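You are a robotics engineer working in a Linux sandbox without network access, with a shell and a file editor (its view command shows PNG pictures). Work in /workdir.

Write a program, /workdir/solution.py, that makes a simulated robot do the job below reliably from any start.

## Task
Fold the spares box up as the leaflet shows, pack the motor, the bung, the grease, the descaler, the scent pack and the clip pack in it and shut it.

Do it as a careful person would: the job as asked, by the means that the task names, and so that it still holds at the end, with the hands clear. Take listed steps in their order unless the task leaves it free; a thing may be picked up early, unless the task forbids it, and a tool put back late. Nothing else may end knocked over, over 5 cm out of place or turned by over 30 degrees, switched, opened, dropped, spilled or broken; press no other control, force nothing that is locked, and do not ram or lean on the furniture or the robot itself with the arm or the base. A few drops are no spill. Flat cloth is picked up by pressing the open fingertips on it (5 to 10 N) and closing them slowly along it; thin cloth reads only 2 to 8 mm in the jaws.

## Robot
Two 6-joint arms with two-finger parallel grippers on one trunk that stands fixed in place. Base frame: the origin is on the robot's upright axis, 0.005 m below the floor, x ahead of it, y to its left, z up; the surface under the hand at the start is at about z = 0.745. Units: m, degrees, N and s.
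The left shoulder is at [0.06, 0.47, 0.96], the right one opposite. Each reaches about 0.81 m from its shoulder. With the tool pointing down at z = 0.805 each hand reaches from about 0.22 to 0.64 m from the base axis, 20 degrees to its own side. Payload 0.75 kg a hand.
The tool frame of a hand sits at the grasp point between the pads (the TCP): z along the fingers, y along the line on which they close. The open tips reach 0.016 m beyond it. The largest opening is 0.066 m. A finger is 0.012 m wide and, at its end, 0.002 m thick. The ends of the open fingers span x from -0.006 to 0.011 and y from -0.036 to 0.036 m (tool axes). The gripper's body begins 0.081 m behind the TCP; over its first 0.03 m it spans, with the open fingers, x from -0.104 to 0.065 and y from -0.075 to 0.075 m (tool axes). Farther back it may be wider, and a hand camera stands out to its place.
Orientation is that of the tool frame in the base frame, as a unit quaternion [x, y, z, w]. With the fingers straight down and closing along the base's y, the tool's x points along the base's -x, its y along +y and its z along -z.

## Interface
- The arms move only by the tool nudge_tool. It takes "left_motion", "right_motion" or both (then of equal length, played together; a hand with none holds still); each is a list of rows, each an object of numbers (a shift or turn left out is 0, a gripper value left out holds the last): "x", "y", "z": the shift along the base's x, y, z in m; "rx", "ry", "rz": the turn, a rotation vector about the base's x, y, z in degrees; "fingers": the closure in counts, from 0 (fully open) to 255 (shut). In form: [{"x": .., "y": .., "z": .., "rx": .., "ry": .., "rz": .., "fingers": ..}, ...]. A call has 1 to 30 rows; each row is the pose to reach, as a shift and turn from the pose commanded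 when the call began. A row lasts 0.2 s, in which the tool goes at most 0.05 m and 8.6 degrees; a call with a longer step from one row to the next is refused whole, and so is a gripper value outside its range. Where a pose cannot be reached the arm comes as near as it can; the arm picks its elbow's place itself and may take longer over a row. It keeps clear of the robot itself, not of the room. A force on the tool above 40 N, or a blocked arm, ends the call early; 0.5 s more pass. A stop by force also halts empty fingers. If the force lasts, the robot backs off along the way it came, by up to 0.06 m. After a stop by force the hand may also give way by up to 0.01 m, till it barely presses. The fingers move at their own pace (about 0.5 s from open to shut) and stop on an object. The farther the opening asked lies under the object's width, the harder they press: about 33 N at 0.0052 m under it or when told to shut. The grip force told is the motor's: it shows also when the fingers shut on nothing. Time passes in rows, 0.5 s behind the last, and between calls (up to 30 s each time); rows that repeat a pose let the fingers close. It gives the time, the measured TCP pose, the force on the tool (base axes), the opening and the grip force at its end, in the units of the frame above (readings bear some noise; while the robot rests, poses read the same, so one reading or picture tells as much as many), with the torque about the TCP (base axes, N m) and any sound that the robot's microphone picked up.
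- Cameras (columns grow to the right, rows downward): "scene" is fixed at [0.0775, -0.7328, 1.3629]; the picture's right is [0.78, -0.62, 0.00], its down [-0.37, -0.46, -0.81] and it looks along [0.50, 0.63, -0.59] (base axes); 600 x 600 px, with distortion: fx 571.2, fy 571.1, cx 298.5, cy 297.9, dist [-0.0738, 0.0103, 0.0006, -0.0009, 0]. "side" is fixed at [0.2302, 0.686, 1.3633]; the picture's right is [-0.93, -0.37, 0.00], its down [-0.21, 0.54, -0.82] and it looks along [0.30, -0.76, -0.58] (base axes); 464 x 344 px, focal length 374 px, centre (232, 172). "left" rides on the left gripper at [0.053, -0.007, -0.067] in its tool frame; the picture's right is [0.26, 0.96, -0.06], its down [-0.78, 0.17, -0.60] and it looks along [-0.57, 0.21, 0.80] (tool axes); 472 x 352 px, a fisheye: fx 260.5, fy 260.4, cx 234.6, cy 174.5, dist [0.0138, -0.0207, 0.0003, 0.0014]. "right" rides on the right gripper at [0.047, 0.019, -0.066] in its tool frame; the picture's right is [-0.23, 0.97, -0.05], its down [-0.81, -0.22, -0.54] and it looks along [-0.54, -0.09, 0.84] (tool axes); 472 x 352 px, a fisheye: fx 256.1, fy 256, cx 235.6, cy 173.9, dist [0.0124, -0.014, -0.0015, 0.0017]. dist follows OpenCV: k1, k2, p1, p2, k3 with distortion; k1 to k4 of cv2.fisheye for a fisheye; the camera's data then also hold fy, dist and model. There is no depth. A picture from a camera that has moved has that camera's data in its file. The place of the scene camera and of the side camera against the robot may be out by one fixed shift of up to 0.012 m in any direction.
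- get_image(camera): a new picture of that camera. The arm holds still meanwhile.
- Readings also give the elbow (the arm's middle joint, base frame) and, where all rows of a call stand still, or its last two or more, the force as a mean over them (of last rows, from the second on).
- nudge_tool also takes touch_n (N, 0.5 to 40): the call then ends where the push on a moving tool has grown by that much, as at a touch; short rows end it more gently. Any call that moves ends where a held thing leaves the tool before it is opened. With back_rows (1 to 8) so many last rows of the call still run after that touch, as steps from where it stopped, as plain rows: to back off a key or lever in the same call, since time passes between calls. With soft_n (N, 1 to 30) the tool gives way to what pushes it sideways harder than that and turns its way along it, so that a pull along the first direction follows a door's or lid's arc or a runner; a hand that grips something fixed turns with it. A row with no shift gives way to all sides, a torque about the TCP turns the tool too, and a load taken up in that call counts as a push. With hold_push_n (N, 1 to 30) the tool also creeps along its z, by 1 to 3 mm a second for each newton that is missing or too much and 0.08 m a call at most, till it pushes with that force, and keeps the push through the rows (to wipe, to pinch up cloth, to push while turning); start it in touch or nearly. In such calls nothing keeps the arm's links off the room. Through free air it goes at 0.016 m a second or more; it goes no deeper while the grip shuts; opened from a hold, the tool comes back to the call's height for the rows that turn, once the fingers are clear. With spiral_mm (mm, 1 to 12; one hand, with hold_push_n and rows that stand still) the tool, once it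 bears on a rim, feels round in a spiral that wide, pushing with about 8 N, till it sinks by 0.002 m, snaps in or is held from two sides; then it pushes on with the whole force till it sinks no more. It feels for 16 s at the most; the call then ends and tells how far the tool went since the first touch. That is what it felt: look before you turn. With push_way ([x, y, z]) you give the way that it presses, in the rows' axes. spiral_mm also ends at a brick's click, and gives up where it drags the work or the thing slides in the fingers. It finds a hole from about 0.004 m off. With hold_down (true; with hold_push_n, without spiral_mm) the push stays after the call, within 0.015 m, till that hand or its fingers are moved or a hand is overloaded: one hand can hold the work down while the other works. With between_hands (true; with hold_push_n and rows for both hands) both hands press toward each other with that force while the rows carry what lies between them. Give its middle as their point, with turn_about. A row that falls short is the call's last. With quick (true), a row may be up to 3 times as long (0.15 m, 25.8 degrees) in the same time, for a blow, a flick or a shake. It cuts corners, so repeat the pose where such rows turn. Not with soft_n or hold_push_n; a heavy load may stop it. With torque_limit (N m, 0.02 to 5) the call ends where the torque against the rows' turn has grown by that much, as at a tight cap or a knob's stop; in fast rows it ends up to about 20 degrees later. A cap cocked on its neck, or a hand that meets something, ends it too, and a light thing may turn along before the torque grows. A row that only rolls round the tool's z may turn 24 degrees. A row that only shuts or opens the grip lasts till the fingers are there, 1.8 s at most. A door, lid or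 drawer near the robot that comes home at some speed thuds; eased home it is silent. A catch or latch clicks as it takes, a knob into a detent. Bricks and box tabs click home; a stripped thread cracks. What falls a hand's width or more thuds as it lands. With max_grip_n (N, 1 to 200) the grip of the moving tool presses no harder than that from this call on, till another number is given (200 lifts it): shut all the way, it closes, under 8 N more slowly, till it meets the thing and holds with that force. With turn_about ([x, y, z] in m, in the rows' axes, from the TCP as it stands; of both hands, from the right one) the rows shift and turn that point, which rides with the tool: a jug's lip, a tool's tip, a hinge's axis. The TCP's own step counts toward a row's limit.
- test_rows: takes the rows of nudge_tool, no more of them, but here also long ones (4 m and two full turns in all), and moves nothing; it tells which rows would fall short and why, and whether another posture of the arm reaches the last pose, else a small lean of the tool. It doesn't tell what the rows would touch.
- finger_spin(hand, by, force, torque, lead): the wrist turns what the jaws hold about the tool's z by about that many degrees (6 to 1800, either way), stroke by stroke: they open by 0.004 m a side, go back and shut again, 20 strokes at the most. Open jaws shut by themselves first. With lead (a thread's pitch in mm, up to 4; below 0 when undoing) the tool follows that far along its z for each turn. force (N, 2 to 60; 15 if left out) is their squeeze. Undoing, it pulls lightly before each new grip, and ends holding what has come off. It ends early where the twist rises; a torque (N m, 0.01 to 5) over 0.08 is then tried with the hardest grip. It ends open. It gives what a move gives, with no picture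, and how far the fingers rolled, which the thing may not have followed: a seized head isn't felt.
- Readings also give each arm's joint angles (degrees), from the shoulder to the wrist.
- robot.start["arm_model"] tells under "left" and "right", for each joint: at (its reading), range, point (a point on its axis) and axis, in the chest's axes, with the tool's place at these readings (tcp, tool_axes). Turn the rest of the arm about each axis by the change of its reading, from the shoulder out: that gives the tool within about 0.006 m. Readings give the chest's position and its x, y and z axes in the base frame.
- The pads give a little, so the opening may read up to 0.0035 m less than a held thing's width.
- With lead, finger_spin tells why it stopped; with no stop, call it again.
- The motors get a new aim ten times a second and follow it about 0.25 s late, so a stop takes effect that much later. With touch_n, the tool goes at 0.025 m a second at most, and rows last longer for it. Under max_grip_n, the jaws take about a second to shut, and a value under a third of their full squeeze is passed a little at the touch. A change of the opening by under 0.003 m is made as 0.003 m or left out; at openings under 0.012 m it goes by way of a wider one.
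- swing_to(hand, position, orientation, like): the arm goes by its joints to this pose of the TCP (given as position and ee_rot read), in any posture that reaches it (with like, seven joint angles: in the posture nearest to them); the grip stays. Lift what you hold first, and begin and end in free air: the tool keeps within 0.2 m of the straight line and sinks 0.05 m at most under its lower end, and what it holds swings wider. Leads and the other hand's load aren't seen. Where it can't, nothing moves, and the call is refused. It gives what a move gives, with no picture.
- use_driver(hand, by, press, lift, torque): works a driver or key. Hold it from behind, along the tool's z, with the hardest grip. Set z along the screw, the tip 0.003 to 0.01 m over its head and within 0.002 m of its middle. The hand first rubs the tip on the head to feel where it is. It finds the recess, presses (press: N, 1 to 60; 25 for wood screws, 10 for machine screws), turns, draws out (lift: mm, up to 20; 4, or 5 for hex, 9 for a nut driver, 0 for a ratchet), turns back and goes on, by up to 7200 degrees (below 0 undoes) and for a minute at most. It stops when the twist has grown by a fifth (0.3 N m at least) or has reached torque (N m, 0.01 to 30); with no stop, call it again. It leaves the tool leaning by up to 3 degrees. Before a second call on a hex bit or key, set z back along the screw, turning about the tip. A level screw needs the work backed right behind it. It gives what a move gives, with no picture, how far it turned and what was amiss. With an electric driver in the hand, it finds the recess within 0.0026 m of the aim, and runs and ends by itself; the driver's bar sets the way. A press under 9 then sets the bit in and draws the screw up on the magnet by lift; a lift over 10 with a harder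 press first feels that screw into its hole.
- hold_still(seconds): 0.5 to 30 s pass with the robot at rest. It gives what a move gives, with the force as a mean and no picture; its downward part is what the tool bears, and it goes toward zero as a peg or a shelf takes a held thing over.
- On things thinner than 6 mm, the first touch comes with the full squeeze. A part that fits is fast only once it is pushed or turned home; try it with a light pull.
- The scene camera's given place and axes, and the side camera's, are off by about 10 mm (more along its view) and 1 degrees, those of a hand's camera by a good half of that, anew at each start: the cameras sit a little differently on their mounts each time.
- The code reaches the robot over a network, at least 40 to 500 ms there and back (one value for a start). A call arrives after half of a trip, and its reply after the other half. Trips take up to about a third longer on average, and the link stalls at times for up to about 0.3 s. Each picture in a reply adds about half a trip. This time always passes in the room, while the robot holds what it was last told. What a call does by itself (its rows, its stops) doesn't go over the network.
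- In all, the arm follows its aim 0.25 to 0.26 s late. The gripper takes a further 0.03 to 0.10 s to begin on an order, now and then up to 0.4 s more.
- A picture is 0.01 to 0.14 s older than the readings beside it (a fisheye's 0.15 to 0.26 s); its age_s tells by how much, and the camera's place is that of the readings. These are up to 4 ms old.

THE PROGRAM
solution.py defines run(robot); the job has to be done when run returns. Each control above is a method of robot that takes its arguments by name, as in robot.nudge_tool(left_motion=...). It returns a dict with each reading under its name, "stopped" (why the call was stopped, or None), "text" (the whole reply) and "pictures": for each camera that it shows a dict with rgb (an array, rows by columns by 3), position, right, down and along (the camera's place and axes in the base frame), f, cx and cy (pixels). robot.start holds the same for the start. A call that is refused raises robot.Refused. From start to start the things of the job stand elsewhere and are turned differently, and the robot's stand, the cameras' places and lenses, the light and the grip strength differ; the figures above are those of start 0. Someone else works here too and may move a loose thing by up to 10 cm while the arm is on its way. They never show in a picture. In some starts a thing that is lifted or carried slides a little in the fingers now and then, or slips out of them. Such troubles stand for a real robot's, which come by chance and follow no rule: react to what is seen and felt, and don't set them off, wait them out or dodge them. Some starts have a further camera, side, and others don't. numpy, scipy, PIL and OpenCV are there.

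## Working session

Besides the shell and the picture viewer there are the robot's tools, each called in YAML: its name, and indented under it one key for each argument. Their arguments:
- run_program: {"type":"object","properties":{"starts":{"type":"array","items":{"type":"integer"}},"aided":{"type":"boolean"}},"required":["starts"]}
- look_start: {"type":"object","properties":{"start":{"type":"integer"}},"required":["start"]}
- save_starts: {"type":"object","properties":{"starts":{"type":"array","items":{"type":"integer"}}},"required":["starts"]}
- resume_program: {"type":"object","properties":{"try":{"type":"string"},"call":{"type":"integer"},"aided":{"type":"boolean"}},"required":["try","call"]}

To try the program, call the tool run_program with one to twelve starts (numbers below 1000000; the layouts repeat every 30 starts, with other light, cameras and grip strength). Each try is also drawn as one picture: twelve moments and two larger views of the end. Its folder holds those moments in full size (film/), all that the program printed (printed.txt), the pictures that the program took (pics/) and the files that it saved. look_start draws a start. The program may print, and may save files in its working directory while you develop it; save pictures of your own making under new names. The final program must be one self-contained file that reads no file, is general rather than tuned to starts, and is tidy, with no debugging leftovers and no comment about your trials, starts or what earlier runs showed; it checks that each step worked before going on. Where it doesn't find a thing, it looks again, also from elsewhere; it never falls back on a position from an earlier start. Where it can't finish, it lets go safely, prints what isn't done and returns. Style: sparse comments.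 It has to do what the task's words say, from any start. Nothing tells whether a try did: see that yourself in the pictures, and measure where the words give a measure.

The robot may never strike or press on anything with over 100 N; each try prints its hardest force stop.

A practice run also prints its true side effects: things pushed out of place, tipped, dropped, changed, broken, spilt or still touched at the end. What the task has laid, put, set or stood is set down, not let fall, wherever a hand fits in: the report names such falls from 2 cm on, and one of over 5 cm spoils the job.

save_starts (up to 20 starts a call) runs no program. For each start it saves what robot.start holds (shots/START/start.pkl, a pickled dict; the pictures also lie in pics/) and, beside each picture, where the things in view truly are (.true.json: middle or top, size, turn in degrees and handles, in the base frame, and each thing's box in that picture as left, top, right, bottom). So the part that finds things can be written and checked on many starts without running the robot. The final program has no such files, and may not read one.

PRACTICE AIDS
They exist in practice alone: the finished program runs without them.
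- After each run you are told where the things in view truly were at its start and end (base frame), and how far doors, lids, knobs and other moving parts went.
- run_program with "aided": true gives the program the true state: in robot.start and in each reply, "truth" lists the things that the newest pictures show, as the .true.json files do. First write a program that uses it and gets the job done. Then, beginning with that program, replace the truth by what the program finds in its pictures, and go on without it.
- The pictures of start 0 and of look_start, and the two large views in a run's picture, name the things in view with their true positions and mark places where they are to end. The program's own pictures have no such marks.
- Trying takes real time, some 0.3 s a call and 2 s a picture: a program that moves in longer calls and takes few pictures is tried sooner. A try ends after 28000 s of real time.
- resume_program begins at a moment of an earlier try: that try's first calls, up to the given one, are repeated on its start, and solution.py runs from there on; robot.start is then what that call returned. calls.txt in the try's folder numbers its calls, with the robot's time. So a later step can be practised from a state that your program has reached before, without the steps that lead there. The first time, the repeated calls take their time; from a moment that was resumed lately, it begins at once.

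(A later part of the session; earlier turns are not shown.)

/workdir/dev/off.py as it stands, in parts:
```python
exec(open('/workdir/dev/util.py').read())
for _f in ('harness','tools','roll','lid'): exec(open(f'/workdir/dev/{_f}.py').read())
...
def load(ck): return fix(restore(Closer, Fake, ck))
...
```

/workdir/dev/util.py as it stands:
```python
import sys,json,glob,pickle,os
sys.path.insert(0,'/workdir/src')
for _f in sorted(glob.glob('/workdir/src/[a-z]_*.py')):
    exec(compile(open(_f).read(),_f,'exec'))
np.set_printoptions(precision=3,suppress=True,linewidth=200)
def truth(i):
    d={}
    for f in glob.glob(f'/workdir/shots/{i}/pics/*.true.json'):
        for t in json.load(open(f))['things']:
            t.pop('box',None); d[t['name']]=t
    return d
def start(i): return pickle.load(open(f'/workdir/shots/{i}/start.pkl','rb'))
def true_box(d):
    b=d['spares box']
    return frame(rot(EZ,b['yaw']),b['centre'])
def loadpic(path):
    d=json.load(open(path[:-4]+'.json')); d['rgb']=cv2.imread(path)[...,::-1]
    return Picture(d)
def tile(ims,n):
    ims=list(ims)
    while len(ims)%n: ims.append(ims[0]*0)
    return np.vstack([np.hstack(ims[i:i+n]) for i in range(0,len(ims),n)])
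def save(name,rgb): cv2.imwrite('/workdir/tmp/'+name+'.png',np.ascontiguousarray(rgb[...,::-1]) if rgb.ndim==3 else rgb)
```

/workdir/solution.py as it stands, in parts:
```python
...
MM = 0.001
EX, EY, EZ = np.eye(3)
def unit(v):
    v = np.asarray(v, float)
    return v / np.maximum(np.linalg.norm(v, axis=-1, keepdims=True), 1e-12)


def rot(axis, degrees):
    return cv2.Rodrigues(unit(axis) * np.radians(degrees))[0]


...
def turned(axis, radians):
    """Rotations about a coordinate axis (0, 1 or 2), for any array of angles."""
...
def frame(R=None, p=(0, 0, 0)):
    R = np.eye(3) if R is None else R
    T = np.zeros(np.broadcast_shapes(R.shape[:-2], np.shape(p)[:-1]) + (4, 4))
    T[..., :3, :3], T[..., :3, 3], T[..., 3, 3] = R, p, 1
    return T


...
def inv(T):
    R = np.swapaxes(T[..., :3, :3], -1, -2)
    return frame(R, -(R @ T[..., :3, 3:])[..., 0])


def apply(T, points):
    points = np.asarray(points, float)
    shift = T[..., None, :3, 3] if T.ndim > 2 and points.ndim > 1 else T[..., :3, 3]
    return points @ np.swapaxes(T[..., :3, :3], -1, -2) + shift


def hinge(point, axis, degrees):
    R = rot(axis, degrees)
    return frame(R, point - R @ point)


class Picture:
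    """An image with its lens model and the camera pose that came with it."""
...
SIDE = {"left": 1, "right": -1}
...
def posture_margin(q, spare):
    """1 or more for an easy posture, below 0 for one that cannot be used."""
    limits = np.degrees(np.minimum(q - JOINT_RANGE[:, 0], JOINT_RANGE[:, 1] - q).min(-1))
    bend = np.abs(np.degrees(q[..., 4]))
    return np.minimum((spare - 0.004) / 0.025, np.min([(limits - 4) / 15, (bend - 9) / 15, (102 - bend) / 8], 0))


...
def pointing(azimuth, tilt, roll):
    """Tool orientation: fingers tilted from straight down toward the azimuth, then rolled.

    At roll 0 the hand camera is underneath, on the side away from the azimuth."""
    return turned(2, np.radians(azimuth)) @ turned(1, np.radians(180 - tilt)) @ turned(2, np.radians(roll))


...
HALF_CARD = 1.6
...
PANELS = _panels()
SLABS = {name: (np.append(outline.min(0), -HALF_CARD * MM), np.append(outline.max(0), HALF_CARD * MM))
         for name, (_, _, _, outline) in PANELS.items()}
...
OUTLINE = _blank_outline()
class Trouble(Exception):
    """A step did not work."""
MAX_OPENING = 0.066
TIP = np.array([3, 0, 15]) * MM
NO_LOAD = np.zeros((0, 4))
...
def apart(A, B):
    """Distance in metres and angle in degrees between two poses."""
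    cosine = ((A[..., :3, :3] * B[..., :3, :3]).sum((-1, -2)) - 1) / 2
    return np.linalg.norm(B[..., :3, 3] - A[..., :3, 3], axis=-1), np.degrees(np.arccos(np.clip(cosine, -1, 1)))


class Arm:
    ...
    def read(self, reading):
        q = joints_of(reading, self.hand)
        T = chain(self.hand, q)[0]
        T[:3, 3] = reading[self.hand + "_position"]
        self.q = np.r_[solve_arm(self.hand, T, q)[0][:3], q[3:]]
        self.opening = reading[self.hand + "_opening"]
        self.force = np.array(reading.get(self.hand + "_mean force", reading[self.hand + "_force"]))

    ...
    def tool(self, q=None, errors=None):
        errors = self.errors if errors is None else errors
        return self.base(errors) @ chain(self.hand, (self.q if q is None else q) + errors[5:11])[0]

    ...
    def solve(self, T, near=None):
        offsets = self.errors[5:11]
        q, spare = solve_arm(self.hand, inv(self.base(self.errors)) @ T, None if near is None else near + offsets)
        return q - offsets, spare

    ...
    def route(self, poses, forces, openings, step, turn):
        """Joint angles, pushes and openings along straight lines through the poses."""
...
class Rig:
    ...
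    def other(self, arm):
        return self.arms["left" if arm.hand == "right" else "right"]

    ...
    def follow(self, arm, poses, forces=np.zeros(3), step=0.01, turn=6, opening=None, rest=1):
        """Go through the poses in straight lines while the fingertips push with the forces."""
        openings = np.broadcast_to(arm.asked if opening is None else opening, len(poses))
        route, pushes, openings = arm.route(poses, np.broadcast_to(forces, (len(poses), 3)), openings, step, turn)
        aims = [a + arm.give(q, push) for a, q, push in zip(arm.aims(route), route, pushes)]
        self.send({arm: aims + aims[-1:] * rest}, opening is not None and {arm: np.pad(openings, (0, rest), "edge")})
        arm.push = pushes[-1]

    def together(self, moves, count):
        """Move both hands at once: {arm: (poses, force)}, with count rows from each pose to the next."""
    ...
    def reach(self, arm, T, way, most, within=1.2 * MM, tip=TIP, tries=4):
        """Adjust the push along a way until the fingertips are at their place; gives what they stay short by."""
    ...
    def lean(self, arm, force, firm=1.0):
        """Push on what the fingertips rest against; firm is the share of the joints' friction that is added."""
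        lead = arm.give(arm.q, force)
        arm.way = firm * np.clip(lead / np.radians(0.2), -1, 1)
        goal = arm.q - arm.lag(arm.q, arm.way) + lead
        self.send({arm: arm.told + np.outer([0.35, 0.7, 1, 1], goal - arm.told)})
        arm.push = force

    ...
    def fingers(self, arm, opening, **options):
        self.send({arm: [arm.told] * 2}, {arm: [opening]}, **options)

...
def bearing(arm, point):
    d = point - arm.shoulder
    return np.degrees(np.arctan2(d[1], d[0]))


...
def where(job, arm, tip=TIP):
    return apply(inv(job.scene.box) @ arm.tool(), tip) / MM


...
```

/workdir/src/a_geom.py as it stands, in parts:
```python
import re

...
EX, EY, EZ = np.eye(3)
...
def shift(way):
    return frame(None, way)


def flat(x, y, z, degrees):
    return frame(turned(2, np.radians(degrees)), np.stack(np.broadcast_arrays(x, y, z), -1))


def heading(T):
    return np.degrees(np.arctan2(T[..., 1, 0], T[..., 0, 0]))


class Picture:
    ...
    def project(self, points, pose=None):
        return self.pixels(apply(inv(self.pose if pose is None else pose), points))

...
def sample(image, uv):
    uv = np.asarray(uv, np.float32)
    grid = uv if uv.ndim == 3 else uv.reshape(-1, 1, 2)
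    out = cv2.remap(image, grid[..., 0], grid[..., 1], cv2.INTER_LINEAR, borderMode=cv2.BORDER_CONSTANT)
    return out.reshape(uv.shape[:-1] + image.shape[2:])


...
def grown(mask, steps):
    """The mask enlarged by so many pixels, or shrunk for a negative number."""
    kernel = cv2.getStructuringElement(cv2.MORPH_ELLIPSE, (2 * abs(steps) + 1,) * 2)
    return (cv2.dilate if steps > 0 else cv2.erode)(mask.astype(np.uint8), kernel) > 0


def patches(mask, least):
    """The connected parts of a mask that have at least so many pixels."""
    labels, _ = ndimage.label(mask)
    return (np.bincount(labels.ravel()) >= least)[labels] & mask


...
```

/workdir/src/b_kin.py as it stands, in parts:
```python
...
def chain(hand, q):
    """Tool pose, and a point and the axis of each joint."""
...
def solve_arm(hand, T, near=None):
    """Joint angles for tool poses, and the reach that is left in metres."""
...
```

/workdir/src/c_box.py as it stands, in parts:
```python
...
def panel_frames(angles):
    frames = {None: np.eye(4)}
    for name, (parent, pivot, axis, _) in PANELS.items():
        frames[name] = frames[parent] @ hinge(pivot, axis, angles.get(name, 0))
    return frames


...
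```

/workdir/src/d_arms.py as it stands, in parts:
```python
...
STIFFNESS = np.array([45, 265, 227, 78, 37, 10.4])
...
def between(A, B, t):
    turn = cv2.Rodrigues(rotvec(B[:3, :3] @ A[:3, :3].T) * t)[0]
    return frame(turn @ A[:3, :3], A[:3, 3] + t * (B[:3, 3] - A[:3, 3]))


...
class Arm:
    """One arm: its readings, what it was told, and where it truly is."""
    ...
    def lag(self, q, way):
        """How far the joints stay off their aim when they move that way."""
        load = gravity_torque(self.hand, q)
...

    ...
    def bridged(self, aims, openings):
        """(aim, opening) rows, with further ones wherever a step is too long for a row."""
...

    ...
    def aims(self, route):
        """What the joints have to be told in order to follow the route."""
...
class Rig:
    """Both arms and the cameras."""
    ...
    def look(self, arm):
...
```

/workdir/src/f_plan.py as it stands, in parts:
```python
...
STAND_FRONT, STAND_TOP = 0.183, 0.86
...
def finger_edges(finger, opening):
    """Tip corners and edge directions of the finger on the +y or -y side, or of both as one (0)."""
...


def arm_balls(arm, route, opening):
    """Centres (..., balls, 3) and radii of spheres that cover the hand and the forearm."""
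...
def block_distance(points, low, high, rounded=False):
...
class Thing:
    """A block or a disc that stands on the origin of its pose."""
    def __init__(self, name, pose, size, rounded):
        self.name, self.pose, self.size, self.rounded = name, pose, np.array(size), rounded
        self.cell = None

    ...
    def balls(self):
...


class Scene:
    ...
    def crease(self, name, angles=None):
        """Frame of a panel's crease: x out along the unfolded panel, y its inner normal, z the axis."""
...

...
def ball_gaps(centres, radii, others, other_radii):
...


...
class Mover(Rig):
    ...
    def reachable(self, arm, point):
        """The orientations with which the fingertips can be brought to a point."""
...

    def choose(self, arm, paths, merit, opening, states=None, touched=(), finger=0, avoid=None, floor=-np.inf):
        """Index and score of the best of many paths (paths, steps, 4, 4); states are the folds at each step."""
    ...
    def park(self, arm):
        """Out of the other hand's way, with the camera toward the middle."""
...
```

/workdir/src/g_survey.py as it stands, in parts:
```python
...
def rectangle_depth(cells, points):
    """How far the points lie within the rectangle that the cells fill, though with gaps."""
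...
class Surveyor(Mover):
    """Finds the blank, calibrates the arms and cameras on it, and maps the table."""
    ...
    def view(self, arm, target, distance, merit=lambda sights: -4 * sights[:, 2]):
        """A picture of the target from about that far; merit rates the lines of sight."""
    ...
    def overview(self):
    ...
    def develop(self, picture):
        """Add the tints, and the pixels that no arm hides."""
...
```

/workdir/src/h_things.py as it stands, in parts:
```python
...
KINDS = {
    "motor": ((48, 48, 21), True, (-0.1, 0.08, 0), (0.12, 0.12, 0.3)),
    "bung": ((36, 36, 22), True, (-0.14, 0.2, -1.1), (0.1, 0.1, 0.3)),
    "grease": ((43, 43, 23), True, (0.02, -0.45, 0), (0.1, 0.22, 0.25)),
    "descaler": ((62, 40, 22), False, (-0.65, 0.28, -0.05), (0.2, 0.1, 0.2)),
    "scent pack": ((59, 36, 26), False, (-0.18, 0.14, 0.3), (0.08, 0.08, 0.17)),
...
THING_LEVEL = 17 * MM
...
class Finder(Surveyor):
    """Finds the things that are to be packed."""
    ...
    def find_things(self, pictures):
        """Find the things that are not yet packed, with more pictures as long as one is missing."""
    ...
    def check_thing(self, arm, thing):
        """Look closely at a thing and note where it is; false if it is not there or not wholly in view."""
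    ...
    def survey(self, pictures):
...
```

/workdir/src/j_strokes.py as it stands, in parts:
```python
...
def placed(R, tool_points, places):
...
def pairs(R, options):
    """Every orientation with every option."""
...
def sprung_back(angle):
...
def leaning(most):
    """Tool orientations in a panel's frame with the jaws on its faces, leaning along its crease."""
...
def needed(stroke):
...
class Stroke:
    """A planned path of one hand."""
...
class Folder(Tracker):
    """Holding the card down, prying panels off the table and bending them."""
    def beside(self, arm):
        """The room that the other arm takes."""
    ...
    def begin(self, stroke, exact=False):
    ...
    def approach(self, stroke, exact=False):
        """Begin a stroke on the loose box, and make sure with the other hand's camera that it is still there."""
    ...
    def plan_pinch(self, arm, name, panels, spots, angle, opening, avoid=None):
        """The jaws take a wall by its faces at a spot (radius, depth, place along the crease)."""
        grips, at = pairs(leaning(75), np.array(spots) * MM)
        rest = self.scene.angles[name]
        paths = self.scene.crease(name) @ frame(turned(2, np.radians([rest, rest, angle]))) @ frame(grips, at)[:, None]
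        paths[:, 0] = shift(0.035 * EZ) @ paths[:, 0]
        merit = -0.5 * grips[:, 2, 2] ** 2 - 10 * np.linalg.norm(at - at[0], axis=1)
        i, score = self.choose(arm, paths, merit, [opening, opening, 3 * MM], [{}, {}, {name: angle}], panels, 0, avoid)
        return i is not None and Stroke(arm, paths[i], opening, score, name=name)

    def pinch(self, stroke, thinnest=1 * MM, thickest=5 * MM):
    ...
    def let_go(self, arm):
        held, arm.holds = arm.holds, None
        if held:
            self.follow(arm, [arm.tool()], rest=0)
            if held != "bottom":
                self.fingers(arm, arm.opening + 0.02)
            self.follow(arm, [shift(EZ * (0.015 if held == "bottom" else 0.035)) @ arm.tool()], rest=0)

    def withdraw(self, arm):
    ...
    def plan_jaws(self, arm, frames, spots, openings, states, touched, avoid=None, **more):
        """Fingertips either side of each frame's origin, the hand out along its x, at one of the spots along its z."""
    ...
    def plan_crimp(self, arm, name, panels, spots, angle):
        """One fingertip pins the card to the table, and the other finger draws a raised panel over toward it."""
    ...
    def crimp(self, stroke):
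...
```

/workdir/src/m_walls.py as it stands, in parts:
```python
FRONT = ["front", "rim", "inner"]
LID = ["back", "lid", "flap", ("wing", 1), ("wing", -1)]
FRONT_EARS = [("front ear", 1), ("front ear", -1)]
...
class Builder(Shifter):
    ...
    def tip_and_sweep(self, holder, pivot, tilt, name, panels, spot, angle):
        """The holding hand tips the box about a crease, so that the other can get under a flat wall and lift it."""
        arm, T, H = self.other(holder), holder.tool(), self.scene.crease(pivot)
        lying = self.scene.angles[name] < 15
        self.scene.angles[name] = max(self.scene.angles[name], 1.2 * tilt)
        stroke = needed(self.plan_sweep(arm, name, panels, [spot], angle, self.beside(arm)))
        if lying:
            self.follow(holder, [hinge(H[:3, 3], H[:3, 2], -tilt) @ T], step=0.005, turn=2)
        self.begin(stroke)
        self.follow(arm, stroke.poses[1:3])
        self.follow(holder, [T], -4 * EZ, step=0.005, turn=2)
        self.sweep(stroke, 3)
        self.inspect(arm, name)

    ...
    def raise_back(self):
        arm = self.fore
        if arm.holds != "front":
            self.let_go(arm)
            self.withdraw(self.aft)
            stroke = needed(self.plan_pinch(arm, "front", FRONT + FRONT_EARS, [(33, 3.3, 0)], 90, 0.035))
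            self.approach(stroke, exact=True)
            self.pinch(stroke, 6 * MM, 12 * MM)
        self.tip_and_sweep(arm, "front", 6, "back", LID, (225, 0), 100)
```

```bash
cd /workdir && python3 - <<'P'
def sub(path, a, b, n=1):
    s=open(path).read(); assert a in s, (path, a); open(path,'w').write(s.replace(a,b) if n==0 else s.replace(a,b,n))
sub('src/j_strokes.py','shift(0.035 * EZ) @ paths[:, 0]','shift(0.045 * EZ) @ paths[:, 0]')
sub('src/j_strokes.py','else 0.035))','else 0.045))')
sub('src/m_walls.py','self.scene.angles[name] < 15','self.scene.angles[name] < tilt')
sub('src/m_walls.py','[(33, 3.3, 0)]','[(33, 3.3, 0), (48, 3.3, 0)]')
P
cat > src/k_pack.py <<'P'
CELLS = [(x * MM, y * MM) for x in (0, -51, 51) for y in (-27, 40)]
PAD = np.array([3, 0, 9]) * MM
GENTLE_GRIP = 10
WORK_ROOM = 0.075


def off_blank(box, points):
    """How far points lie from the flat blank, seen from above."""
    points = apply(inv(box), points) * [1, 1, 0]
    return np.min([block_distance(points, *slab) for slab in SLABS.values()], 0)


class Packer(Folder):
    """Picks the loose things up and sets them down."""

    def grips(self, arm, thing, rough):
        """Tool poses in the thing's frame with which the arm can take it, and their merits."""
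        yaws = np.arange(0, 360, 15)
        if not thing.rounded:
            yaws = np.add.outer([0, 180], [0, -12, 12, -24, 24] if rough else [0]).ravel()
            yaws = np.r_[yaws, [90, 270] * bool(thing.size[0] < (0.057 if rough else 0.05))]
        R = pointing(*np.transpose([(yaw, tilt, roll) for yaw in yaws for tilt in range(0, 66, 8) for roll in (0, 180)]))
        R = np.concatenate([R @ turned(0, np.radians(lean)) for lean in [0, -8, 8] + [-16, 16, -24, 24] * rough])
        grips = placed(R, PAD, EZ * max(thing.size[2] - 9 * MM, (17 if thing.name == "bung" else 11) * MM))
        grips = grips[posture_margin(*arm.solve(thing.pose @ grips)) > 0]
        askew = 0 if thing.rounded else np.minimum(2, 3 * abs(grips[:, 0, 1]))
        return grips, -0.5 * (1 + grips[:, 2, 2]) - 4 * abs(grips[:, 2, 1]) - askew

    def plan_carry(self, arm, thing, places, merits, rough=False):
        """A grip on the thing and the best of the places to set it down."""
        grips, quality = self.grips(arm, thing, rough)
        g, k = np.indices((len(grips), len(places))).reshape(2, -1)
        wide, ajar = MAX_OPENING, thing.size[1] + 3 * MM
        take, leave = thing.pose @ grips[g], np.array(places)[k] @ grips[g]
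        paths = np.stack([take @ shift(-0.045 * EZ), take, leave, shift(0.06 * EZ) @ leave], 1)
        merit = np.array(merits)[k] + quality[g]
        self.scene.things.remove(thing)
        i, score = self.choose(arm, paths, merit, [wide, wide, ajar, ajar], None, ("table", "bottom"), 0, self.beside(arm))
        self.scene.things.append(thing)
        return i is not None and Stroke(arm, paths[i], wide, score, thing=thing, place=k[i], grip=grips[g[i]], cell=None)

    def plan_packing(self, arm, thing):
        free = [cell for cell in CELLS if cell not in [t.cell for t in self.scene.things]]
        options = [(cell, yaw) for cell in free for yaw in range(-90, 270, 15 if thing.rounded else 180)]
        places = [self.scene.box @ flat(*cell, HALF_CARD * MM, yaw) for cell, yaw in options]
        stroke = self.plan_carry(arm, thing, places, [-0.6 * bool(cell[0]) for cell, _ in options])
        if stroke:
            stroke.cell = options[stroke.place][0]
        return stroke

    def plan_staging(self, arm, thing):
        """Bring a thing to a free place in easy reach."""
        spots = np.array([(x, SIDE[arm.hand] * y, self.scene.table) for x in np.arange(0.3, 0.62, 0.015)
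                          for y in np.arange(0.22, 0.62, 0.015)])
        room = np.min([self.scene.gaps(spots + EZ * 0.01, np.zeros(1), ignored=("table", thing)),
                       off_blank(self.place, spots) - 0.02, TABLE_GRID.read(self.scene.inland, spots) + 0.02], 0)
        merits = 20 * np.minimum(room, 0.08) - 3 * abs(np.linalg.norm((spots - arm.shoulder)[:, :2], axis=1) - 0.43)
        spot = spots[np.argmax(merits - np.linalg.norm(spots - thing.pose[:3, 3], axis=1))]
        turns = np.arange(0, 360, 15)
        return self.plan_carry(arm, thing, flat(*spot, bearing(arm, spot) + turns), -abs(np.sin(np.radians(turns))), rough=True)

    def carry(self, stroke):
        arm, thing = stroke.arm, stroke.thing
        before, take, leave, above = stroke.poses
        self.begin(stroke, exact=True)
        if not self.still_there(arm, thing):
            raise Trouble("the %s is not where it was" % thing.name)
        self.follow(arm, [take])
        self.fingers(arm, 0, max_grip_n=GENTLE_GRIP)
        if arm.opening < 0.014:
            self.follow(arm, [take, before], opening=MAX_OPENING)
            raise Trouble("the jaws missed the " + thing.name)
        self.scene.things.remove(thing)
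        arm.load = thing.balls()
        arm.load[:, :3] = apply(inv(stroke.grip), arm.load[:, :3])
        self.carried = stroke
        self.follow(arm, [shift(0.03 * EZ) @ take], step=0.015)
        self.travel(arm, above if stroke.cell else shift(0.03 * EZ) @ leave, exact=True, near=stroke.route[-1])
        self.set_down(leave)
        thing.cell = stroke.cell

    def set_down(self, pose):
        arm, thing = self.carried.arm, self.carried.thing
        self.follow(arm, [shift(0.01 * EZ) @ pose, shift(0.004 * EZ) @ pose, pose], step=0.014)
        if arm.opening < 0.012:
            raise Trouble("the %s has left the jaws" % thing.name)
        self.fingers(arm, min(MAX_OPENING, arm.opening + 7 * MM), max_grip_n=GENTLE_GRIP)
        arm.load, thing.pose, self.carried = NO_LOAD, pose @ inv(self.carried.grip), None
        self.scene.things.append(thing)
        self.follow(arm, [shift(0.06 * EZ) @ pose], step=0.015)
        self.fingers(arm, arm.asked, max_grip_n=200)

    def examine(self, thing):
        """The arm on the thing's side, after a close look at the thing."""
        arm = self.arms["left" if thing.pose[1, 3] > 0 else "right"]
        self.let_go(arm)
        self.withdraw(self.other(arm))
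        if not self.check_thing(arm, thing):
            self.scene.things.remove(thing)
            raise Trouble("the %s is not where it was" % thing.name)
        return arm

    def set_aside(self, thing):
        self.carry(needed(self.plan_staging(self.examine(thing), thing)))
        thing.staged = True

    def pack(self, thing):
        arm = self.examine(thing)
        stroke = self.plan_packing(arm, thing)
        if not stroke or stroke.score < -1.6 and not thing.staged:
            stroke, thing.staged = self.plan_staging(arm, thing) or stroke, True
        self.carry(needed(stroke))
P
cat > src/l_shift.py <<'P'
MASS_CENTRE = np.array([0, 0.062, 0])
FRICTION_RADIUS = 0.155
# x, y (mm) and the direction into the card (degrees) of places on the blank's edge that a fingertip can push
PUSH_SPOTS = [(0, -188.3, 90), (50, -191.4, 90), (87.5, -170, 177), (116, -137.5, 90), (141.2, -98, 180), (143, -50, 180),
              (143, 10, 180), (143, 62, 180), (141.2, 98, 180), (130, 205, 180), (130, 245, 180), (112, 269.6, -112),
              (76, 307, -165), (55, 328.8, -90), (0, 328.8, -90)]


def _pushes(steps=4):
    """For each push: the fingertip's frame on the blank, its travel, and the blank's motion step by step."""
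    spots = sorted({(s * x, y, (90 + s * (way - 90)) % 360) for x, y, way in PUSH_SPOTS for s in (-1, 1)})
    pushes = []
    for (x, y, way), askew in ((spot, askew) for spot in spots for askew in (0, -18, 18)):
        contact, force = flat(x * MM, y * MM, 0, way), rot(EZ, way + askew)[:, 0]
        lever = contact[:3, 3] - MASS_CENTRE
        spin = np.cross(lever, force)[2] / FRICTION_RADIUS ** 2 + 1e-3
        pivot = MASS_CENTRE + np.cross(EZ, force) / spin
        for travel in np.array([10, 18, 28, 42, 60, 85, 115, 150]) * MM:
            turn = np.degrees(travel / np.linalg.norm(contact[:3, 3] - pivot)) * np.sign(spin)
            pushes.append((contact, travel + abs(askew) * MM, [hinge(pivot, EZ, a) for a in np.linspace(0, turn, steps + 1)]))
    return map(np.array, zip(*pushes))


PUSH_CONTACTS, PUSH_EFFORTS, PUSH_MOTIONS = _pushes()


def misplacement(box, place):
    """Below 1 where the blank lies well enough."""
    turn = (heading(box) - heading(place) + 180) % 360 - 180
    return np.sqrt((((box - place)[..., :2, 3] / [0.014, 0.025]) ** 2).sum(-1) + (turn / 4.5) ** 2)


def first_push(box, place, footing, room, barred):
    """The first of a few pushes that bring the blank to its place; footing and room are maps for fingertip and card."""
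    rim = np.vstack([OUTLINE[0][::8], MASS_CENTRE])
    boxes, costs, firsts, best = box[None], np.zeros(1), None, (3 * misplacement(box, place), None)
    for _ in range(5):
        starts = apply(boxes, apply(PUSH_CONTACTS, -0.012 * EX))
        i, k = np.nonzero(TABLE_GRID.read(footing, starts) & (~barred if firsts is None else True))
        after, cost = boxes[i] @ PUSH_MOTIONS[k, -1], costs[i] + 1 + PUSH_EFFORTS[k] / 0.2
        order = np.argsort(cost + 0.5 * misplacement(after, place))[:12000]
        paths = boxes[i[order], None] @ PUSH_MOTIONS[k[order], 1:]
        fine = TABLE_GRID.read(footing, (paths @ PUSH_CONTACTS[k[order], None])[..., :3, 3]).all(1)
        rooms = TABLE_GRID.read(room, apply(paths[:, 1::2], rim))
        order = order[fine & rooms[..., :-1, 0].all((1, 2)) & rooms[..., -1, 1].all(1)]
        if not len(order):
            break
        cells = np.round(np.column_stack([after[order, :2, 3] / 0.008, heading(after[order]) / 2]))
        order = order[np.sort(np.unique(cells, axis=0, return_index=True)[1])[:400]]
        boxes, costs, firsts = after[order], cost[order], k[order] if firsts is None else firsts[i[order]]
        totals = costs + 3 * misplacement(boxes, place)
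        best = min(best, (totals.min(), firsts[totals.argmin()]), key=lambda b: b[0])
    return best[1]


class Shifter(Packer):
    """Pushes the flat blank to where both hands can work on it."""

    def choose_place(self):
        """The working place, which hand works at the front end, and which side wall is the near one."""
        self.near = -1 if self.scene.box[0, 0] > 0 else 1
        self.fore = self.arms["right" if self.near < 0 else "left"]
        self.aft = self.other(self.fore)
        places = flat(np.arange(0.405, 0.48, 0.005), 0, self.scene.box[2, 3], 90 + 90 * self.near)
        supports = np.array([(0.125, -0.15, 0), (0.1, 0.08, 0), (0.07, 0.25, 0)]) * [self.near, 1, 1]
        self.place = places[np.minimum(TABLE_GRID.read(self.scene.inland, apply(places, supports)).min(1), 0.012).argmax()]

    def plan_push(self, arm, contacts):
        """The shut fingertips come down beside the blank and slide along the table."""
        frames = np.concatenate([contacts[0] @ shift([(-0.012, 0, 0.015), (-0.012, 0, 0)]), contacts]) @ shift(-HALF_CARD * MM * EZ)
        R = self.reachable(arm, contacts[2, :3, 3])
        R = R[R[:, 2, 2] < -0.55]
        corners, edges = finger_edges(0, 0)
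        points = np.vstack([corners, corners + 5 * MM * edges]) @ R.transpose(0, 2, 1) @ contacts[2, :3, :3]
        heights = points[..., 2] - points[..., 2].min(1, keepdims=True)
        lead = np.where(heights < 1.5 * MM, points[..., 0], -1).max(1)
        overhang = ((points[..., 0] - lead[:, None]) / (heights + 0.1 * MM)).max(1)
        offsets = np.column_stack([lead, points[:, :4, 1].mean(1), points[..., 2].min(1)]) @ contacts[2, :3, :3].T
        paths = frame(R[:, None], frames[:, :3, 3] - offsets[:, None])
        i, score = self.choose(arm, paths, -3 * overhang ** 2 - 1 - R[:, 2, 2], 0, None, ("table", *PANELS))
        return i is not None and Stroke(arm, paths[i], 0, score)

    def push_blank(self):
        scene, barred = self.scene, np.zeros(len(PUSH_EFFORTS), bool)
        points = TABLE_GRID.points(scene.table + 0.008)
        gaps = scene.gaps(points, np.zeros(1), only=[*scene.blocks, *scene.things])
        span = np.min([np.linalg.norm(TABLE_GRID.xy - arm.shoulder[:2], axis=-1) for arm in self.arms.values()], 0)
        footing = (scene.inland > 0.008) & (points[..., 0] > STAND_FRONT + 0.05) & (gaps > 0.022) & (span < 0.73)
        room = np.dstack([gaps > 0.012, scene.inland > 0.05])
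        for _ in range(12):
            k = first_push(scene.box, self.place, footing, room, barred)
            if k is None:
                break
            strokes = [self.plan_push(arm, scene.box @ PUSH_MOTIONS[k] @ PUSH_CONTACTS[k]) for arm in self.arms.values()]
            stroke = max(filter(None, strokes), key=lambda s: s.score, default=None)
            if stroke and stroke.score > -2.5:
                return self.push(stroke, PUSH_MOTIONS[k, -1])
            barred |= apart(PUSH_CONTACTS, PUSH_CONTACTS[k])[0] < MM
        self.set_aside(min(scene.things, key=lambda t: off_blank(scene.box, t.pose[:3, 3]) + t.staged))

    def push(self, stroke, motion):
        arm = stroke.arm
        self.park(self.other(arm))
        self.approach(stroke)
        self.follow(arm, stroke.poses[1:2], step=0.005, rest=0)
        self.lean(arm, -2.5 * EZ)
        ways = unit(np.diff(stroke.poses[1:, :3, 3], axis=0))
        self.follow(arm, stroke.poses[2:], 1.5 * ways - 2 * EZ, step=0.008, rest=2)
        self.follow(arm, [shift(0.02 * EZ - 0.008 * ways[-1]) @ arm.tool()], rest=0)
        self.scene.box = self.scene.box @ motion
        self.inspect(arm)
P
cat > src/n_lid.py <<'P'
WINGS = [("wing", 1), ("wing", -1)]
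# back wall, lid (degrees), the finger's place along the lid (mm), the hand's elevation, which finger it is
LOWERING_KEYS = [(10, 0, 172, 32, -1), (0.7, 0, 150, 32, -1), (0.7, 0, 138, 32, -1), (25, 0, 130, 30, -1),
                 (55, 5, 130, 25, -1), (90, 14, 130, 4, -1), (90, 14, 68, 4, -1), (90, 14, 64, 14, -1), (90, 14, 124, 25, 1),
                 (90, 16, 50, 42, 1), (90, 40, 50, 44, 1), (90, 66, 52, 0, 1), (90, 73, 53, 0, 1), (90, 81, 54, 0, 1)]


class Closer(Builder):
    """Bends the lid's wings and flap and shuts the lid."""

    def plan_turn(self, arm, name, spots, angle):
        """The jaws take a flap of the raised lid at a spot (radius, place along the crease) and turn it."""
        start, back = self.scene.angles[name], self.scene.angles["back"]
        grips, at = pairs(leaning(85), np.insert(np.array(spots, float) * MM, 1, 0, 1))
        best = None
        for short, sink in ((s, k) for s in (0, 10, 20, 30) for k in (0, 0.5, 0.9)):
            states = [{name: start + t * (angle - short - start), "back": back * (1 - sink * t * t)}
                      for t in (0, *np.linspace(0, 1, 7))]
            turns = np.array([self.scene.crease(name, s) @ frame(rot(EZ, s[name])) for s in states])
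            paths = turns @ placed(grips, TIP, at)[:, None]
            paths[:, 0] = paths[:, 0] @ shift(-0.04 * EZ)
            merit = -0.5 * grips[:, 2, 2] ** 2 - 3 * np.linalg.norm(at - at[0], axis=1) - short / 25 - sink / 10
            i, score = self.choose(arm, paths, merit, [0.036] * 2 + [3 * MM] * 6, states, [name], 0, self.beside(arm),
                                   best.score if best else -np.inf)
            if i is not None:
                best = Stroke(arm, paths[i], 0.036, score, name=name, states=states)
        return best

    def turn_panel(self, name, angle):
        arm, spots = self.aft, (0, 20, -20) if name == "flap" else [-name[1] * y for y in (250, 230, 205)]
        self.withdraw(self.fore)
        stroke = needed(self.plan_turn(arm, name, [(28, spot) for spot in spots], angle))
        angles = np.array([state[name] for state in stroke.states])
        self.approach(stroke)
        self.pinch(stroke)
        self.follow(arm, stroke.poses[2:], turn=5, rest=6)
        last = int(np.argmin(abs(angles - sprung_back(angles[-1] - 8))))
        self.scene.angles.update(stroke.states[last])
        self.follow(arm, stroke.poses[-2:last - 1:-1])
        self.fingers(arm, 0.02)
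        arm.holds = None
        self.follow(arm, [shift(EZ * 0.03) @ stroke.poses[last] @ shift(-0.04 * EZ)])
        self.inspect(arm, name, "back")

    def crease_wing(self, wing, angle):
        self.withdraw(self.fore)
        self.crimp(needed(self.plan_crimp(self.aft, wing, [wing], [-wing[1] * y for y in (225, 205)], angle)))
        self.inspect(self.aft, wing, "back")

    def plan_raise(self, arm):
        """The jaws take a wing and lift the lid by it."""
        best = None
        for name, angle in ((wing, a) for a in (85, 75, 65, 55) for wing in WINGS):
            states = [{}] + [{"back": a} for a in np.linspace(self.scene.angles["back"], angle, 7)]
            grips, at = pairs(leaning(85), [np.array([28, 0, -name[1] * y]) * MM for y in (225, 205, 190)])
            turns = np.array([self.scene.crease(name, s) for s in states]) @ frame(rot(EZ, self.scene.angles[name]))
            paths = turns @ placed(grips, TIP, at)[:, None]
            paths[:, 0] = shift(0.035 * EZ) @ paths[:, 0]
            i, score = self.choose(arm, paths, (angle - 85) / 25 - 0.5 * grips[:, 2, 2] ** 2, [0.024] * 2 + [3 * MM] * 6,
                                   states, [name], 0, self.beside(arm), best.score if best else -np.inf)
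            if i is not None:
                best = Stroke(arm, paths[i], 0.024, score, name=name)
        return best

    def lift_lid(self):
        """Bend the lid up once, so that it stays off the table and a finger can get under it."""
        arm = self.aft
        self.withdraw(self.fore)
        stroke = needed(self.plan_raise(arm))
        self.approach(stroke)
        self.pinch(stroke)
        self.follow(arm, stroke.poses[2:], step=0.015, rest=15)
        self.follow(arm, stroke.poses[-2:1:-1], step=0.015)
        self.scene.angles["back"] = 10
        self.let_go(arm)
        self.inspect(arm, "lid", "back")

    def plan_lowering(self, arm):
        """The lower finger lifts the lid, the upper one takes over, and the lower one ends behind the back wall."""
        states = [{}] * 3 + [{"back": key[0], "lid": key[1]} for key in LOWERING_KEYS[3:]]
        H, frames = self.scene.crease("back"), []
        for raised, lid, radius, hand, finger in LOWERING_KEYS:
            tip = (rot(EZ, raised) @ [51, 0, 0] + rot(EZ, raised + lid) @ [radius, -2, 0]) * MM
            R = rot(EZ, hand or np.degrees(np.arcsin((2.5 * MM - tip[0]) / MAX_OPENING)))
            frames.append(H @ frame(R, tip - finger * R[:, 1] * MAX_OPENING / 2))
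        return self.plan_jaws(arm, np.array(frames), [0], [MAX_OPENING] * len(frames), states, LID + ["table"])

    def plan_tuck(self, arm):
        """The shut fingertips push the lid's flap in behind the front wall."""
        rest = self.scene.angles["flap"]
        keys = [(66, rest, 22), (66, rest, 2), (66, (rest + 108) / 2, 2), (66, 108, 2), (72, 108, 2), (78, 106, 2)]
        states = [{"back": 90, "lid": lid, "flap": flap} for lid, flap, _ in keys]
        places = [apply(self.scene.crease("flap", s), rot(EZ, flap) @ [24, -off, 0] * MM) for s, (_, flap, off) in zip(states, keys)]
        frames = frame(self.scene.crease("back")[:3, :3] @ rot(EZ, 142), np.array(places))
        return self.plan_jaws(arm, frames, [0], [0] * len(keys), states, LID + FRONT)

    def press_lid(self, R):
        arm, ahead = self.fore, self.scene.box[:3, 1]
        T = placed(R, TIP, apply(self.scene.box, [0, -0.055, 0.053]))
        self.follow(arm, [shift(EZ * 0.045 - ahead * 0.05) @ T, shift(EZ * 0.045) @ T], rest=0)
        self.follow(arm, [T], -3 * EZ, step=0.005)
        self.reach(arm, T, -EZ, 9)
        self.follow(arm, [shift(EZ * 0.06 - ahead * 0.05) @ T])

    def shut_lid(self):
        fore, aft, ahead = self.fore, self.aft, self.scene.box[:3, 1]
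        self.withdraw(fore)
        low = needed(self.plan_lowering(aft))
        self.approach(low)
        tuck = needed(self.plan_tuck(fore))
        backstop = placed(tuck.poses[0, :3, :3], tuck.tip, apply(self.scene.box, [0, -0.086, 0.035]))
        self.travel(fore, shift(-ahead * 0.03) @ backstop, 0, near=tuck.route[0])
        self.follow(fore, [backstop])
        self.follow(aft, low.poses[1:6], step=0.012)
        self.follow(aft, low.poses[6:10], step=0.008)
        self.follow(aft, low.poses[10:12], -2 * EZ - ahead, step=0.005)
        self.reach(aft, low.poses[11], -EZ, 6)
        self.follow(fore, [shift(-ahead * 0.035) @ backstop, shift(-ahead * 0.02) @ tuck.poses[0]], rest=0)
        self.follow(fore, tuck.poses[:4], np.outer([0, 0, 1.5, 1.5], ahead), step=0.005)
        self.reach(fore, tuck.poses[3], ahead, 7)
        self.together({aft: (low.poses[11:], -5 * EZ - 2.5 * ahead), fore: (tuck.poses[3:], fore.push)}, 5)
        self.reach(aft, low.poses[-1], -EZ, 12)
        self.follow(fore, [shift(EZ * 0.01 - ahead * 0.03) @ tuck.poses[-1]])
        self.press_lid(tuck.poses[0, :3, :3])
        self.follow(aft, [aft.tool() @ shift(-0.07 * EZ)])
        self.scene.angles.update(back=88, lid=90, flap=89)
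        self.park(aft)
        self.inspect(fore, "lid", "back", "flap")
P
cat > src/z_job.py <<'P'
class Job(Closer):
    """Takes, again and again, the first step that the cameras show to be undone."""

    def __init__(self, robot):
        super().__init__(robot)
        self.place = self.carried = None
        self.bends = {}

    def overbend(self, name, first, wanted):
        """How far to bend a crease: further each time that it has sprung back short of the wanted angle."""
        more = np.clip((wanted - self.scene.angles[name]) / 0.55, 3, 10)
        return min(self.bends[name] + more, 172) if name in self.bends else first

    def wall_steps(self):
        angles, sides = self.scene.angles, (-self.near, self.near)
        if max(angles["side", s] for s in sides) < 12:
            for thing in self.scene.things:
                if off_blank(self.place, thing.pose[:3, 3]) < WORK_ROOM:
                    yield "making room", self.set_aside, thing
            if misplacement(self.scene.box, self.place) > (2 if self.aft.holds else 1):
                yield "placing the blank", self.push_blank
        for s in sides:
            if angles["side", s] < 14:
                yield "lifting the sides", self.lift_side, s
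        for s in sides[::-1]:
            if angles["side", s] < 42:
                yield "raising the sides", self.raise_side, s
        for s in sides:
            if angles["side", s] < (81 if angles["back ear", s] < 40 else 72):
                yield "creasing the sides", self.crease_side, s, self.overbend(("side", s), 158, 87)
        for ear in [(end, s) for end in ("front ear", "back ear") for s in sides]:
            if angles[ear] < 68:
                yield "folding the ears in", self.fold_ear, ear, self.overbend(ear, 145 if ear in FRONT_EARS else 162, 88)
        if angles["front"] < 30:
            yield "raising the front wall", self.raise_front
        elif angles["front"] < 80 or angles["rim"] + angles["inner"] < 165:
            yield "rolling the front wall over", self.roll_front
        yield "locking the front wall", self.lock_front, 26

    def steps(self):
        scene, angles = self.scene, self.scene.angles
        if self.place is None:
            yield "finding the box", self.start
        if self.clicks < 2:
            yield from self.wall_steps()
        if angles["lid"] < 20:
            for ear in ("back ear", -self.near), ("back ear", self.near):
                if angles[ear] < 83 and self.bends.get(ear, 0) < 172:
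                    yield "folding the ears in", self.fold_ear, ear, self.overbend(ear, 162, 88)
        if angles["back"] < 20 and min(angles[wing] for wing in WINGS) < 42:
            yield "raising the back wall", self.raise_back
        for thing in sorted(scene.things, key=lambda t: t.size[2]):
            if not thing.cell:
                yield "packing the " + thing.name, self.pack, thing
        if len(scene.things) < len(KINDS):
            yield "finding the things", self.search
        for wing in WINGS[::-self.near]:
            if angles[wing] < 42:
                yield "turning the wings up", self.turn_panel, wing, 125
        if angles["flap"] < 55:
            yield "turning the flap up", self.turn_panel, "flap", 135
        for wing in WINGS[::-self.near]:
            if angles[wing] < 88 and angles["lid"] < 20:
                yield "creasing the wings", self.crease_wing, wing, self.overbend(wing, 165, 93)
        if angles["back"] + 0.75 * angles["lid"] < 4:
            yield "lifting the lid", self.lift_lid
        if angles["back"] + angles["lid"] < 172:
            yield "shutting the lid", self.shut_lid

    def start(self):
        self.survey([Picture(data) for data in self.robot.start["pictures"].values()])
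        self.choose_place()
P
sed -i 's/        self.cell = None/        self.cell, self.staged = None, False/' src/f_plan.py
sed -n '/^def experiment/,$p' runs/053_start1/solution.py | head -3; grep -n "def find_blank" -A12 runs/053_start1/solution.py
```

```text
def experiment(robot):
    job = Closer(robot)
    job.find_blank()
890:    def find_blank(self):
891-        pictures = [Picture(data) for data in self.robot.start["pictures"].values()]
892-        spots = sorted(((*spot_blank(p), p) for p in pictures), key=lambda s: -s[1])
893-        for box, _, picture in spots:
894-            if fit_blank(picture, inv(box) @ picture.pose, 20):
895-                self.scene.box = box
896-                return
897-        raise Trouble("the flat box was not found")
898-
899-    def calibration_views(self, arm, count):
900-        """Varied postures from which the hand camera sees much of the blank's outline."""
901-        lens, options = Picture(self.robot.start["pictures"][arm.hand]), []
902-        outline = apply(self.scene.box, OUTLINE[0])
```

```bash
cd /workdir && cat > src/i_track.py <<'P'
class Tracker(Finder):
    """Follows the box's place and folds in the hand cameras."""

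    def track(self, pictures, names):
        pass

    def inspect(self, arm, *names):
        frames = panel_frames(self.scene.angles)
        frames = np.array([self.scene.box @ frames[name] @ shift(np.mean(SLABS[name], 0)) for name in names or ["bottom"]])
        target = 0.7 * frames[:, :3, 3].mean(0) + 0.3 * self.scene.box[:3, 3]

        def merit(sights):
            return -5 * sights[:, 2] - 4 * bool(names) * ((sights @ frames[:, :3, 2].T) ** 2).mean(1)

        self.track([self.view(arm, target, 0.24, merit)], names)

    def confirm(self, arm):
        self.look(arm)
P
cat >> src/h_things.py <<'P'

    def still_there(self, arm, thing):
        self.look(arm)
        return True

    def search(self):
        for arm in self.arms.values():
            self.let_go(arm)
        self.find_things([self.develop(p) for p in self.overview()])
P
cat >> src/z_job.py <<'P'

    def recover(self):
        for arm in self.arms.values():
            self.let_go(arm)

    def work(self):
        tries = Counter()
        while step := next(self.steps(), None):
            self.doing, action, *arguments = step
            tries[self.doing] += 1
            if tries[self.doing] > 10:
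                raise Trouble("it did not work after several tries")
            if action in (self.crease_side, self.crease_wing, self.fold_ear):
                self.bends[arguments[0]] = arguments[1]
            try:
                self.act(action, arguments)
            except Trouble as trouble:
                print("%s: %s" % (self.doing, trouble))
                self.recover()

    def act(self, action, arguments):
        action(*arguments)
P
sed -i 's/^import re$/import re\nfrom collections import Counter/' src/a_geom.py
cat > dev/dry.py <<'P'
"""Kinematic dry run: python3 dev/dry.py LAYOUT[:x,y,yaw] ... ; env V=1 verbose, UNTIL=label, FROM=..."""
exec(open('/workdir/dev/util.py').read())
import time, traceback
np.set_printoptions(precision=1,suppress=True,linewidth=200)
V=int(os.environ.get('V',0)); UNTIL=os.environ.get('UNTIL'); notes=[]; clock=[0]
def send(self, aims, openings=None, **o):
    clock[0]+=0.8+0.2*max(len(a.bridged(q,None)) for a,q in aims.items())
    for arm, qs in aims.items():
        m=posture_margin(*solve_arm(arm.hand,chain(arm.hand,np.array(qs))[0],np.array(qs)))
        if m[-1]<-0.1: notes.append('posture%s%.1f'%(arm.hand[0],m.min()))
        arm.told = qs[-1]; arm.q = qs[-1] + arm.lag(qs[-1], arm.way)
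        if openings and arm in openings:
            arm.asked = np.ravel(openings[arm])[-1]; arm.opening=arm.asked or (0.035 if o.get('max_grip_n')==10 else 0.0084 if arm.holds=='front' else 0.0023 if arm.holds else 0)
        c,r=arm_balls(arm,np.array(qs),arm.opening); oth=self.other(arm)
        g=ball_gaps(c,r,*arm_balls(oth,oth.q,oth.opening)).min()
        if g<0.008 and len(aims)==1: notes.append('arms%d'%(g*1000))
Rig.send=send; STIFFNESS=STIFFNESS*1e3
Rig.look=lambda s,a:None; Arm.learn_lag=lambda s,m:None
def check_thing(self,arm,thing): self.view(arm,thing.pose[:3,3]+EZ*THING_LEVEL,0.2,lambda s:-8*s[:,2]); return True
Finder.check_thing=check_thing; Finder.still_there=lambda *a:True
Tracker.track=lambda *a:True; Tracker.confirm=lambda *a:None; Surveyor.develop=lambda s,p:p
_begin=Folder.begin
def begin(self,s,exact=False):
    R = self.scene.box[:3, :3].T @ s.poses[-1][:3, :3]; z = R[:, 2]; az, tilt = np.degrees(np.arctan2(z[1], z[0])), np.degrees(np.arccos(-z[2])); r = pointing(az, tilt, 0).T @ R
    notes.append('%s%.1f'%(s.arm.hand[0].upper(),s.score)+(' (%.0f,%.0f,%.0f)'%(az,tilt,np.degrees(np.arctan2(r[1,0],r[0,0]))) if V else '')); _begin(self,s,exact)
Folder.begin=begin
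class Done(Exception): pass
def act(self,action,args):
    if self.doing==UNTIL: raise Done
    if action==self.lock_front: self.clicks=2
    t=time.time(); notes.clear(); tag=action.__name__+','.join(str(getattr(a,'name',a))[:16] for a in args[:1]).replace("'",'').replace(' ','')
    try: action(*args)
    except Trouble as e:
        print('\n  FAIL',tag,e,[f.name for f in traceback.extract_tb(e.__traceback__)][1:],notes)
        globals()['failed']=self,action,args; raise Done
    if action==self.push_blank:
        self.scene.box=between(self.before,self.scene.box,rng.normal(1,0.1))@flat(*rng.normal(0,0.003,2),0,rng.normal(0,1)); tag='push>%.0f'%misplacement(self.scene.box,self.place)
    self.before=self.scene.box
    if action==self.crease_side: self.scene.angles['side',args[0]]-=1
    if V or any(not n[0].isupper() or float(n[1:])<-1.5 for n in notes) or 'push' in tag or 'aside' in tag: print(tag,*notes,*(['%.1fs'%(time.time()-t)] if V else []),end='\n' if V else '; ',flush=True)
Job.act=act
def setup(spec):
    i=int(spec.split(':')[0]); d=truth(i)
    class Fake: start=start(i)
    job=Job(Fake); sc=job.scene; sc.box=true_box(d); sc.table=sc.box[2,3]-0.0016
    g=TABLE_GRID; P=g.points(sc.table); green=np.zeros(g.shape,bool)
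    for p in Fake.start['pictures'].values():
        p=Picture(p); t=sample(p.rgb,p.project(P)).astype(int); green|=(t[...,1]>1.15*t[...,0]+3)&(t[...,1]>1.05*t[...,2])&(apply(inv(p.pose),P)[...,2]>0.1)
    green=patches(grown(grown(green,-2),2),2000); sc.inland=rectangle_depth(g.xy[green],g.xy)
    l=d['box leaflet']; yaw=(l['yaw']+45)%90-45; F=flat(*l['centre'][:2],sc.table,yaw)@shift([-0.093,0,0])
    sc.blocks={'leaflet':(F@frame(rot(EY,18)),[-0.004,-0.22,0],[0.35,0.22,0.3])}
    sc.things=[Thing(k,flat(*d[k]['centre'][:2],sc.table,d[k]['yaw']),np.array(KINDS[k][0])*MM,KINDS[k][1]) for k in KINDS]
    if ':' in spec:
        x,y,yaw=map(float,spec.split(':')[1].split(',')); sc.box=flat(x*MM,y*MM,sc.box[2,3],yaw); sc.inland+=1
    job.choose_place(); job.before=sc.box
    if ':' in spec:
        job.place=sc.box
        for t,(x,y) in zip(sc.things,[(.4,-.4),(.5,-.4),(.45,-.5),(.4,.52),(.5,.52),(.6,.45)]): t.pose[:2,3]=x,y; t.pose[:3,:3]=np.eye(3)
    return job
rng=np.random.default_rng(0)
if __name__=='__main__':
  for spec in sys.argv[1:]:
    job=setup(spec); t=time.time(); clock[0]=0
    print('==',spec,'x%.0f'%(job.place[0,3]/MM),'miss %.0f'%misplacement(job.scene.box,job.place),end=': ')
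    try: job.work()
    except Done: pass
    print('| %.0f s cpu, %.0f s sim'%(time.time()-t,clock[0]))
P
python3 - <<'P'
exec(open('/workdir/dev/util.py').read())
print(truth(21)['box leaflet'], truth(5)['box leaflet'])
P
V=1 python3 dev/dry.py 21:400,0,0
```

```text
Traceback (most recent call last):
  File "<stdin>", line 2, in <module>
KeyError: 'box leaflet'
Traceback (most recent call last):
  File "/workdir/dev/dry.py", line 63, in <module>
    job=setup(spec); t=time.time(); clock[0]=0
  File "/workdir/dev/dry.py", line 50, in setup
    l=d['box leaflet']; yaw=(l['yaw']+45)%90-45; F=flat(*l['centre'][:2],sc.table,yaw)@shift([-0.093,0,0])
      ~^^^^^^^^^^^^^^^
KeyError: 'box leaflet'
```

```bash
cd /workdir && python3 - <<'P'
exec(open('/workdir/dev/util.py').read())
print([i for i in range(30) if 'box leaflet' in truth(i)])
log=pickle.load(open('runs/053_start5/log.pkl','rb'))
print([t for n,kw,r in log for t in r.get('truth') or [] if t['name']=='box leaflet'][:1])
P
```

```text
[]
[{'name': 'box leaflet', 'centre': [0.824, 0.061, 0.868], 'size': [0.42, 0.193, 0.265], 'yaw': -92.0, 'tilt': 0, 'foot_top_z': [0.736, 1.001]}]
```

```bash
cd /workdir && python3 - <<'P'
p='dev/dry.py'; s=open(p).read()
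a=s.index("    l=d['box leaflet']"); b=s.index("    sc.blocks=")
s=s[:a]+"    F=flat(max(0.62,apply(sc.box,OUTLINE[0])[:,0].max()+0.03,*[d[k]['centre'][0]+0.06 for k in KINDS if abs(d[k]['centre'][1])<0.25]),0,sc.table,0)\n"+s[b:]
open(p,'w').write(s)
P
V=1 python3 dev/dry.py 21:400,0,0
```

```text
== 21:400,0,0 x400 miss 0: lift_side1 L-0.8 (-74,50,45) R-0.0 (28,20,30) 0.3s
lift_side1 R-0.8 (79,60,-90) 0.2s
lift_side-1 R-0.0 (138,20,135) 0.1s
lift_side-1 R-0.5 (90,60,90) 0.2s
raise_side-1 R-1.6 (90,60,-15) 1.3s
raise_side1 R-1.8 (99,50,15) 0.4s
crease_side1 R-0.8 (24,40,-71) 0.1s
crease_side-1 R-0.4 (142,44,-119) 0.1s
fold_ear(frontear,1) L-0.8 (-112,50,30) R-0.2 (76,30,0) 0.6s
fold_ear(frontear,-1 R-0.2 (111,20,-15) 0.4s
fold_ear(backear,1) R-0.9 (105,40,135) L-0.2 (-76,30,0) 0.6s
fold_ear(backear,-1) L-0.3 (-95,30,0) 0.5s
raise_front L-0.4 (-90,20,-180) R-0.8 (79,60,-90) 0.4s
roll_front R-0.1 (-90,0,-90) 0.2s
lock_front26 R-0.3 (68,60,-90) 0.1s
raise_back R-0.0 (90,0,-90) L-0.3 (-124,60,-105) 0.5s
packclippack L-0.0 (-90,8,0) 0.2s
packmotor R-0.0 (75,8,-0) 0.8s
packbung R-0.6 (-165,0,180) 0.4s
packdescaler L-1.5 (-180,8,-90) 0.2s
packgrease R-0.9 (30,32,-0) 0.4s
packscentpack L-0.0 (7,0,0) 0.2s
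packscentpack L-2.5 (-90,24,180) 0.2s
turn_panel(wing,1) L-1.0 (-73,22,40) 0.2s
turn_panel(wing,-1) L-0.6 (170,24,-127) 0.1s
turn_panelflap L-0.1 (90,50,90) 0.2s
crease_wing(wing,1) L-1.0 (-44,46,-124) 0.1s
crease_wing(wing,-1) L-0.0 (180,37,90) 0.1s
lift_lid L-1.2 (91,25,1) 0.1s
shut_lid L-0.3 (-108,34,-105) 0.3s
| 9 s cpu, 950 s sim
```

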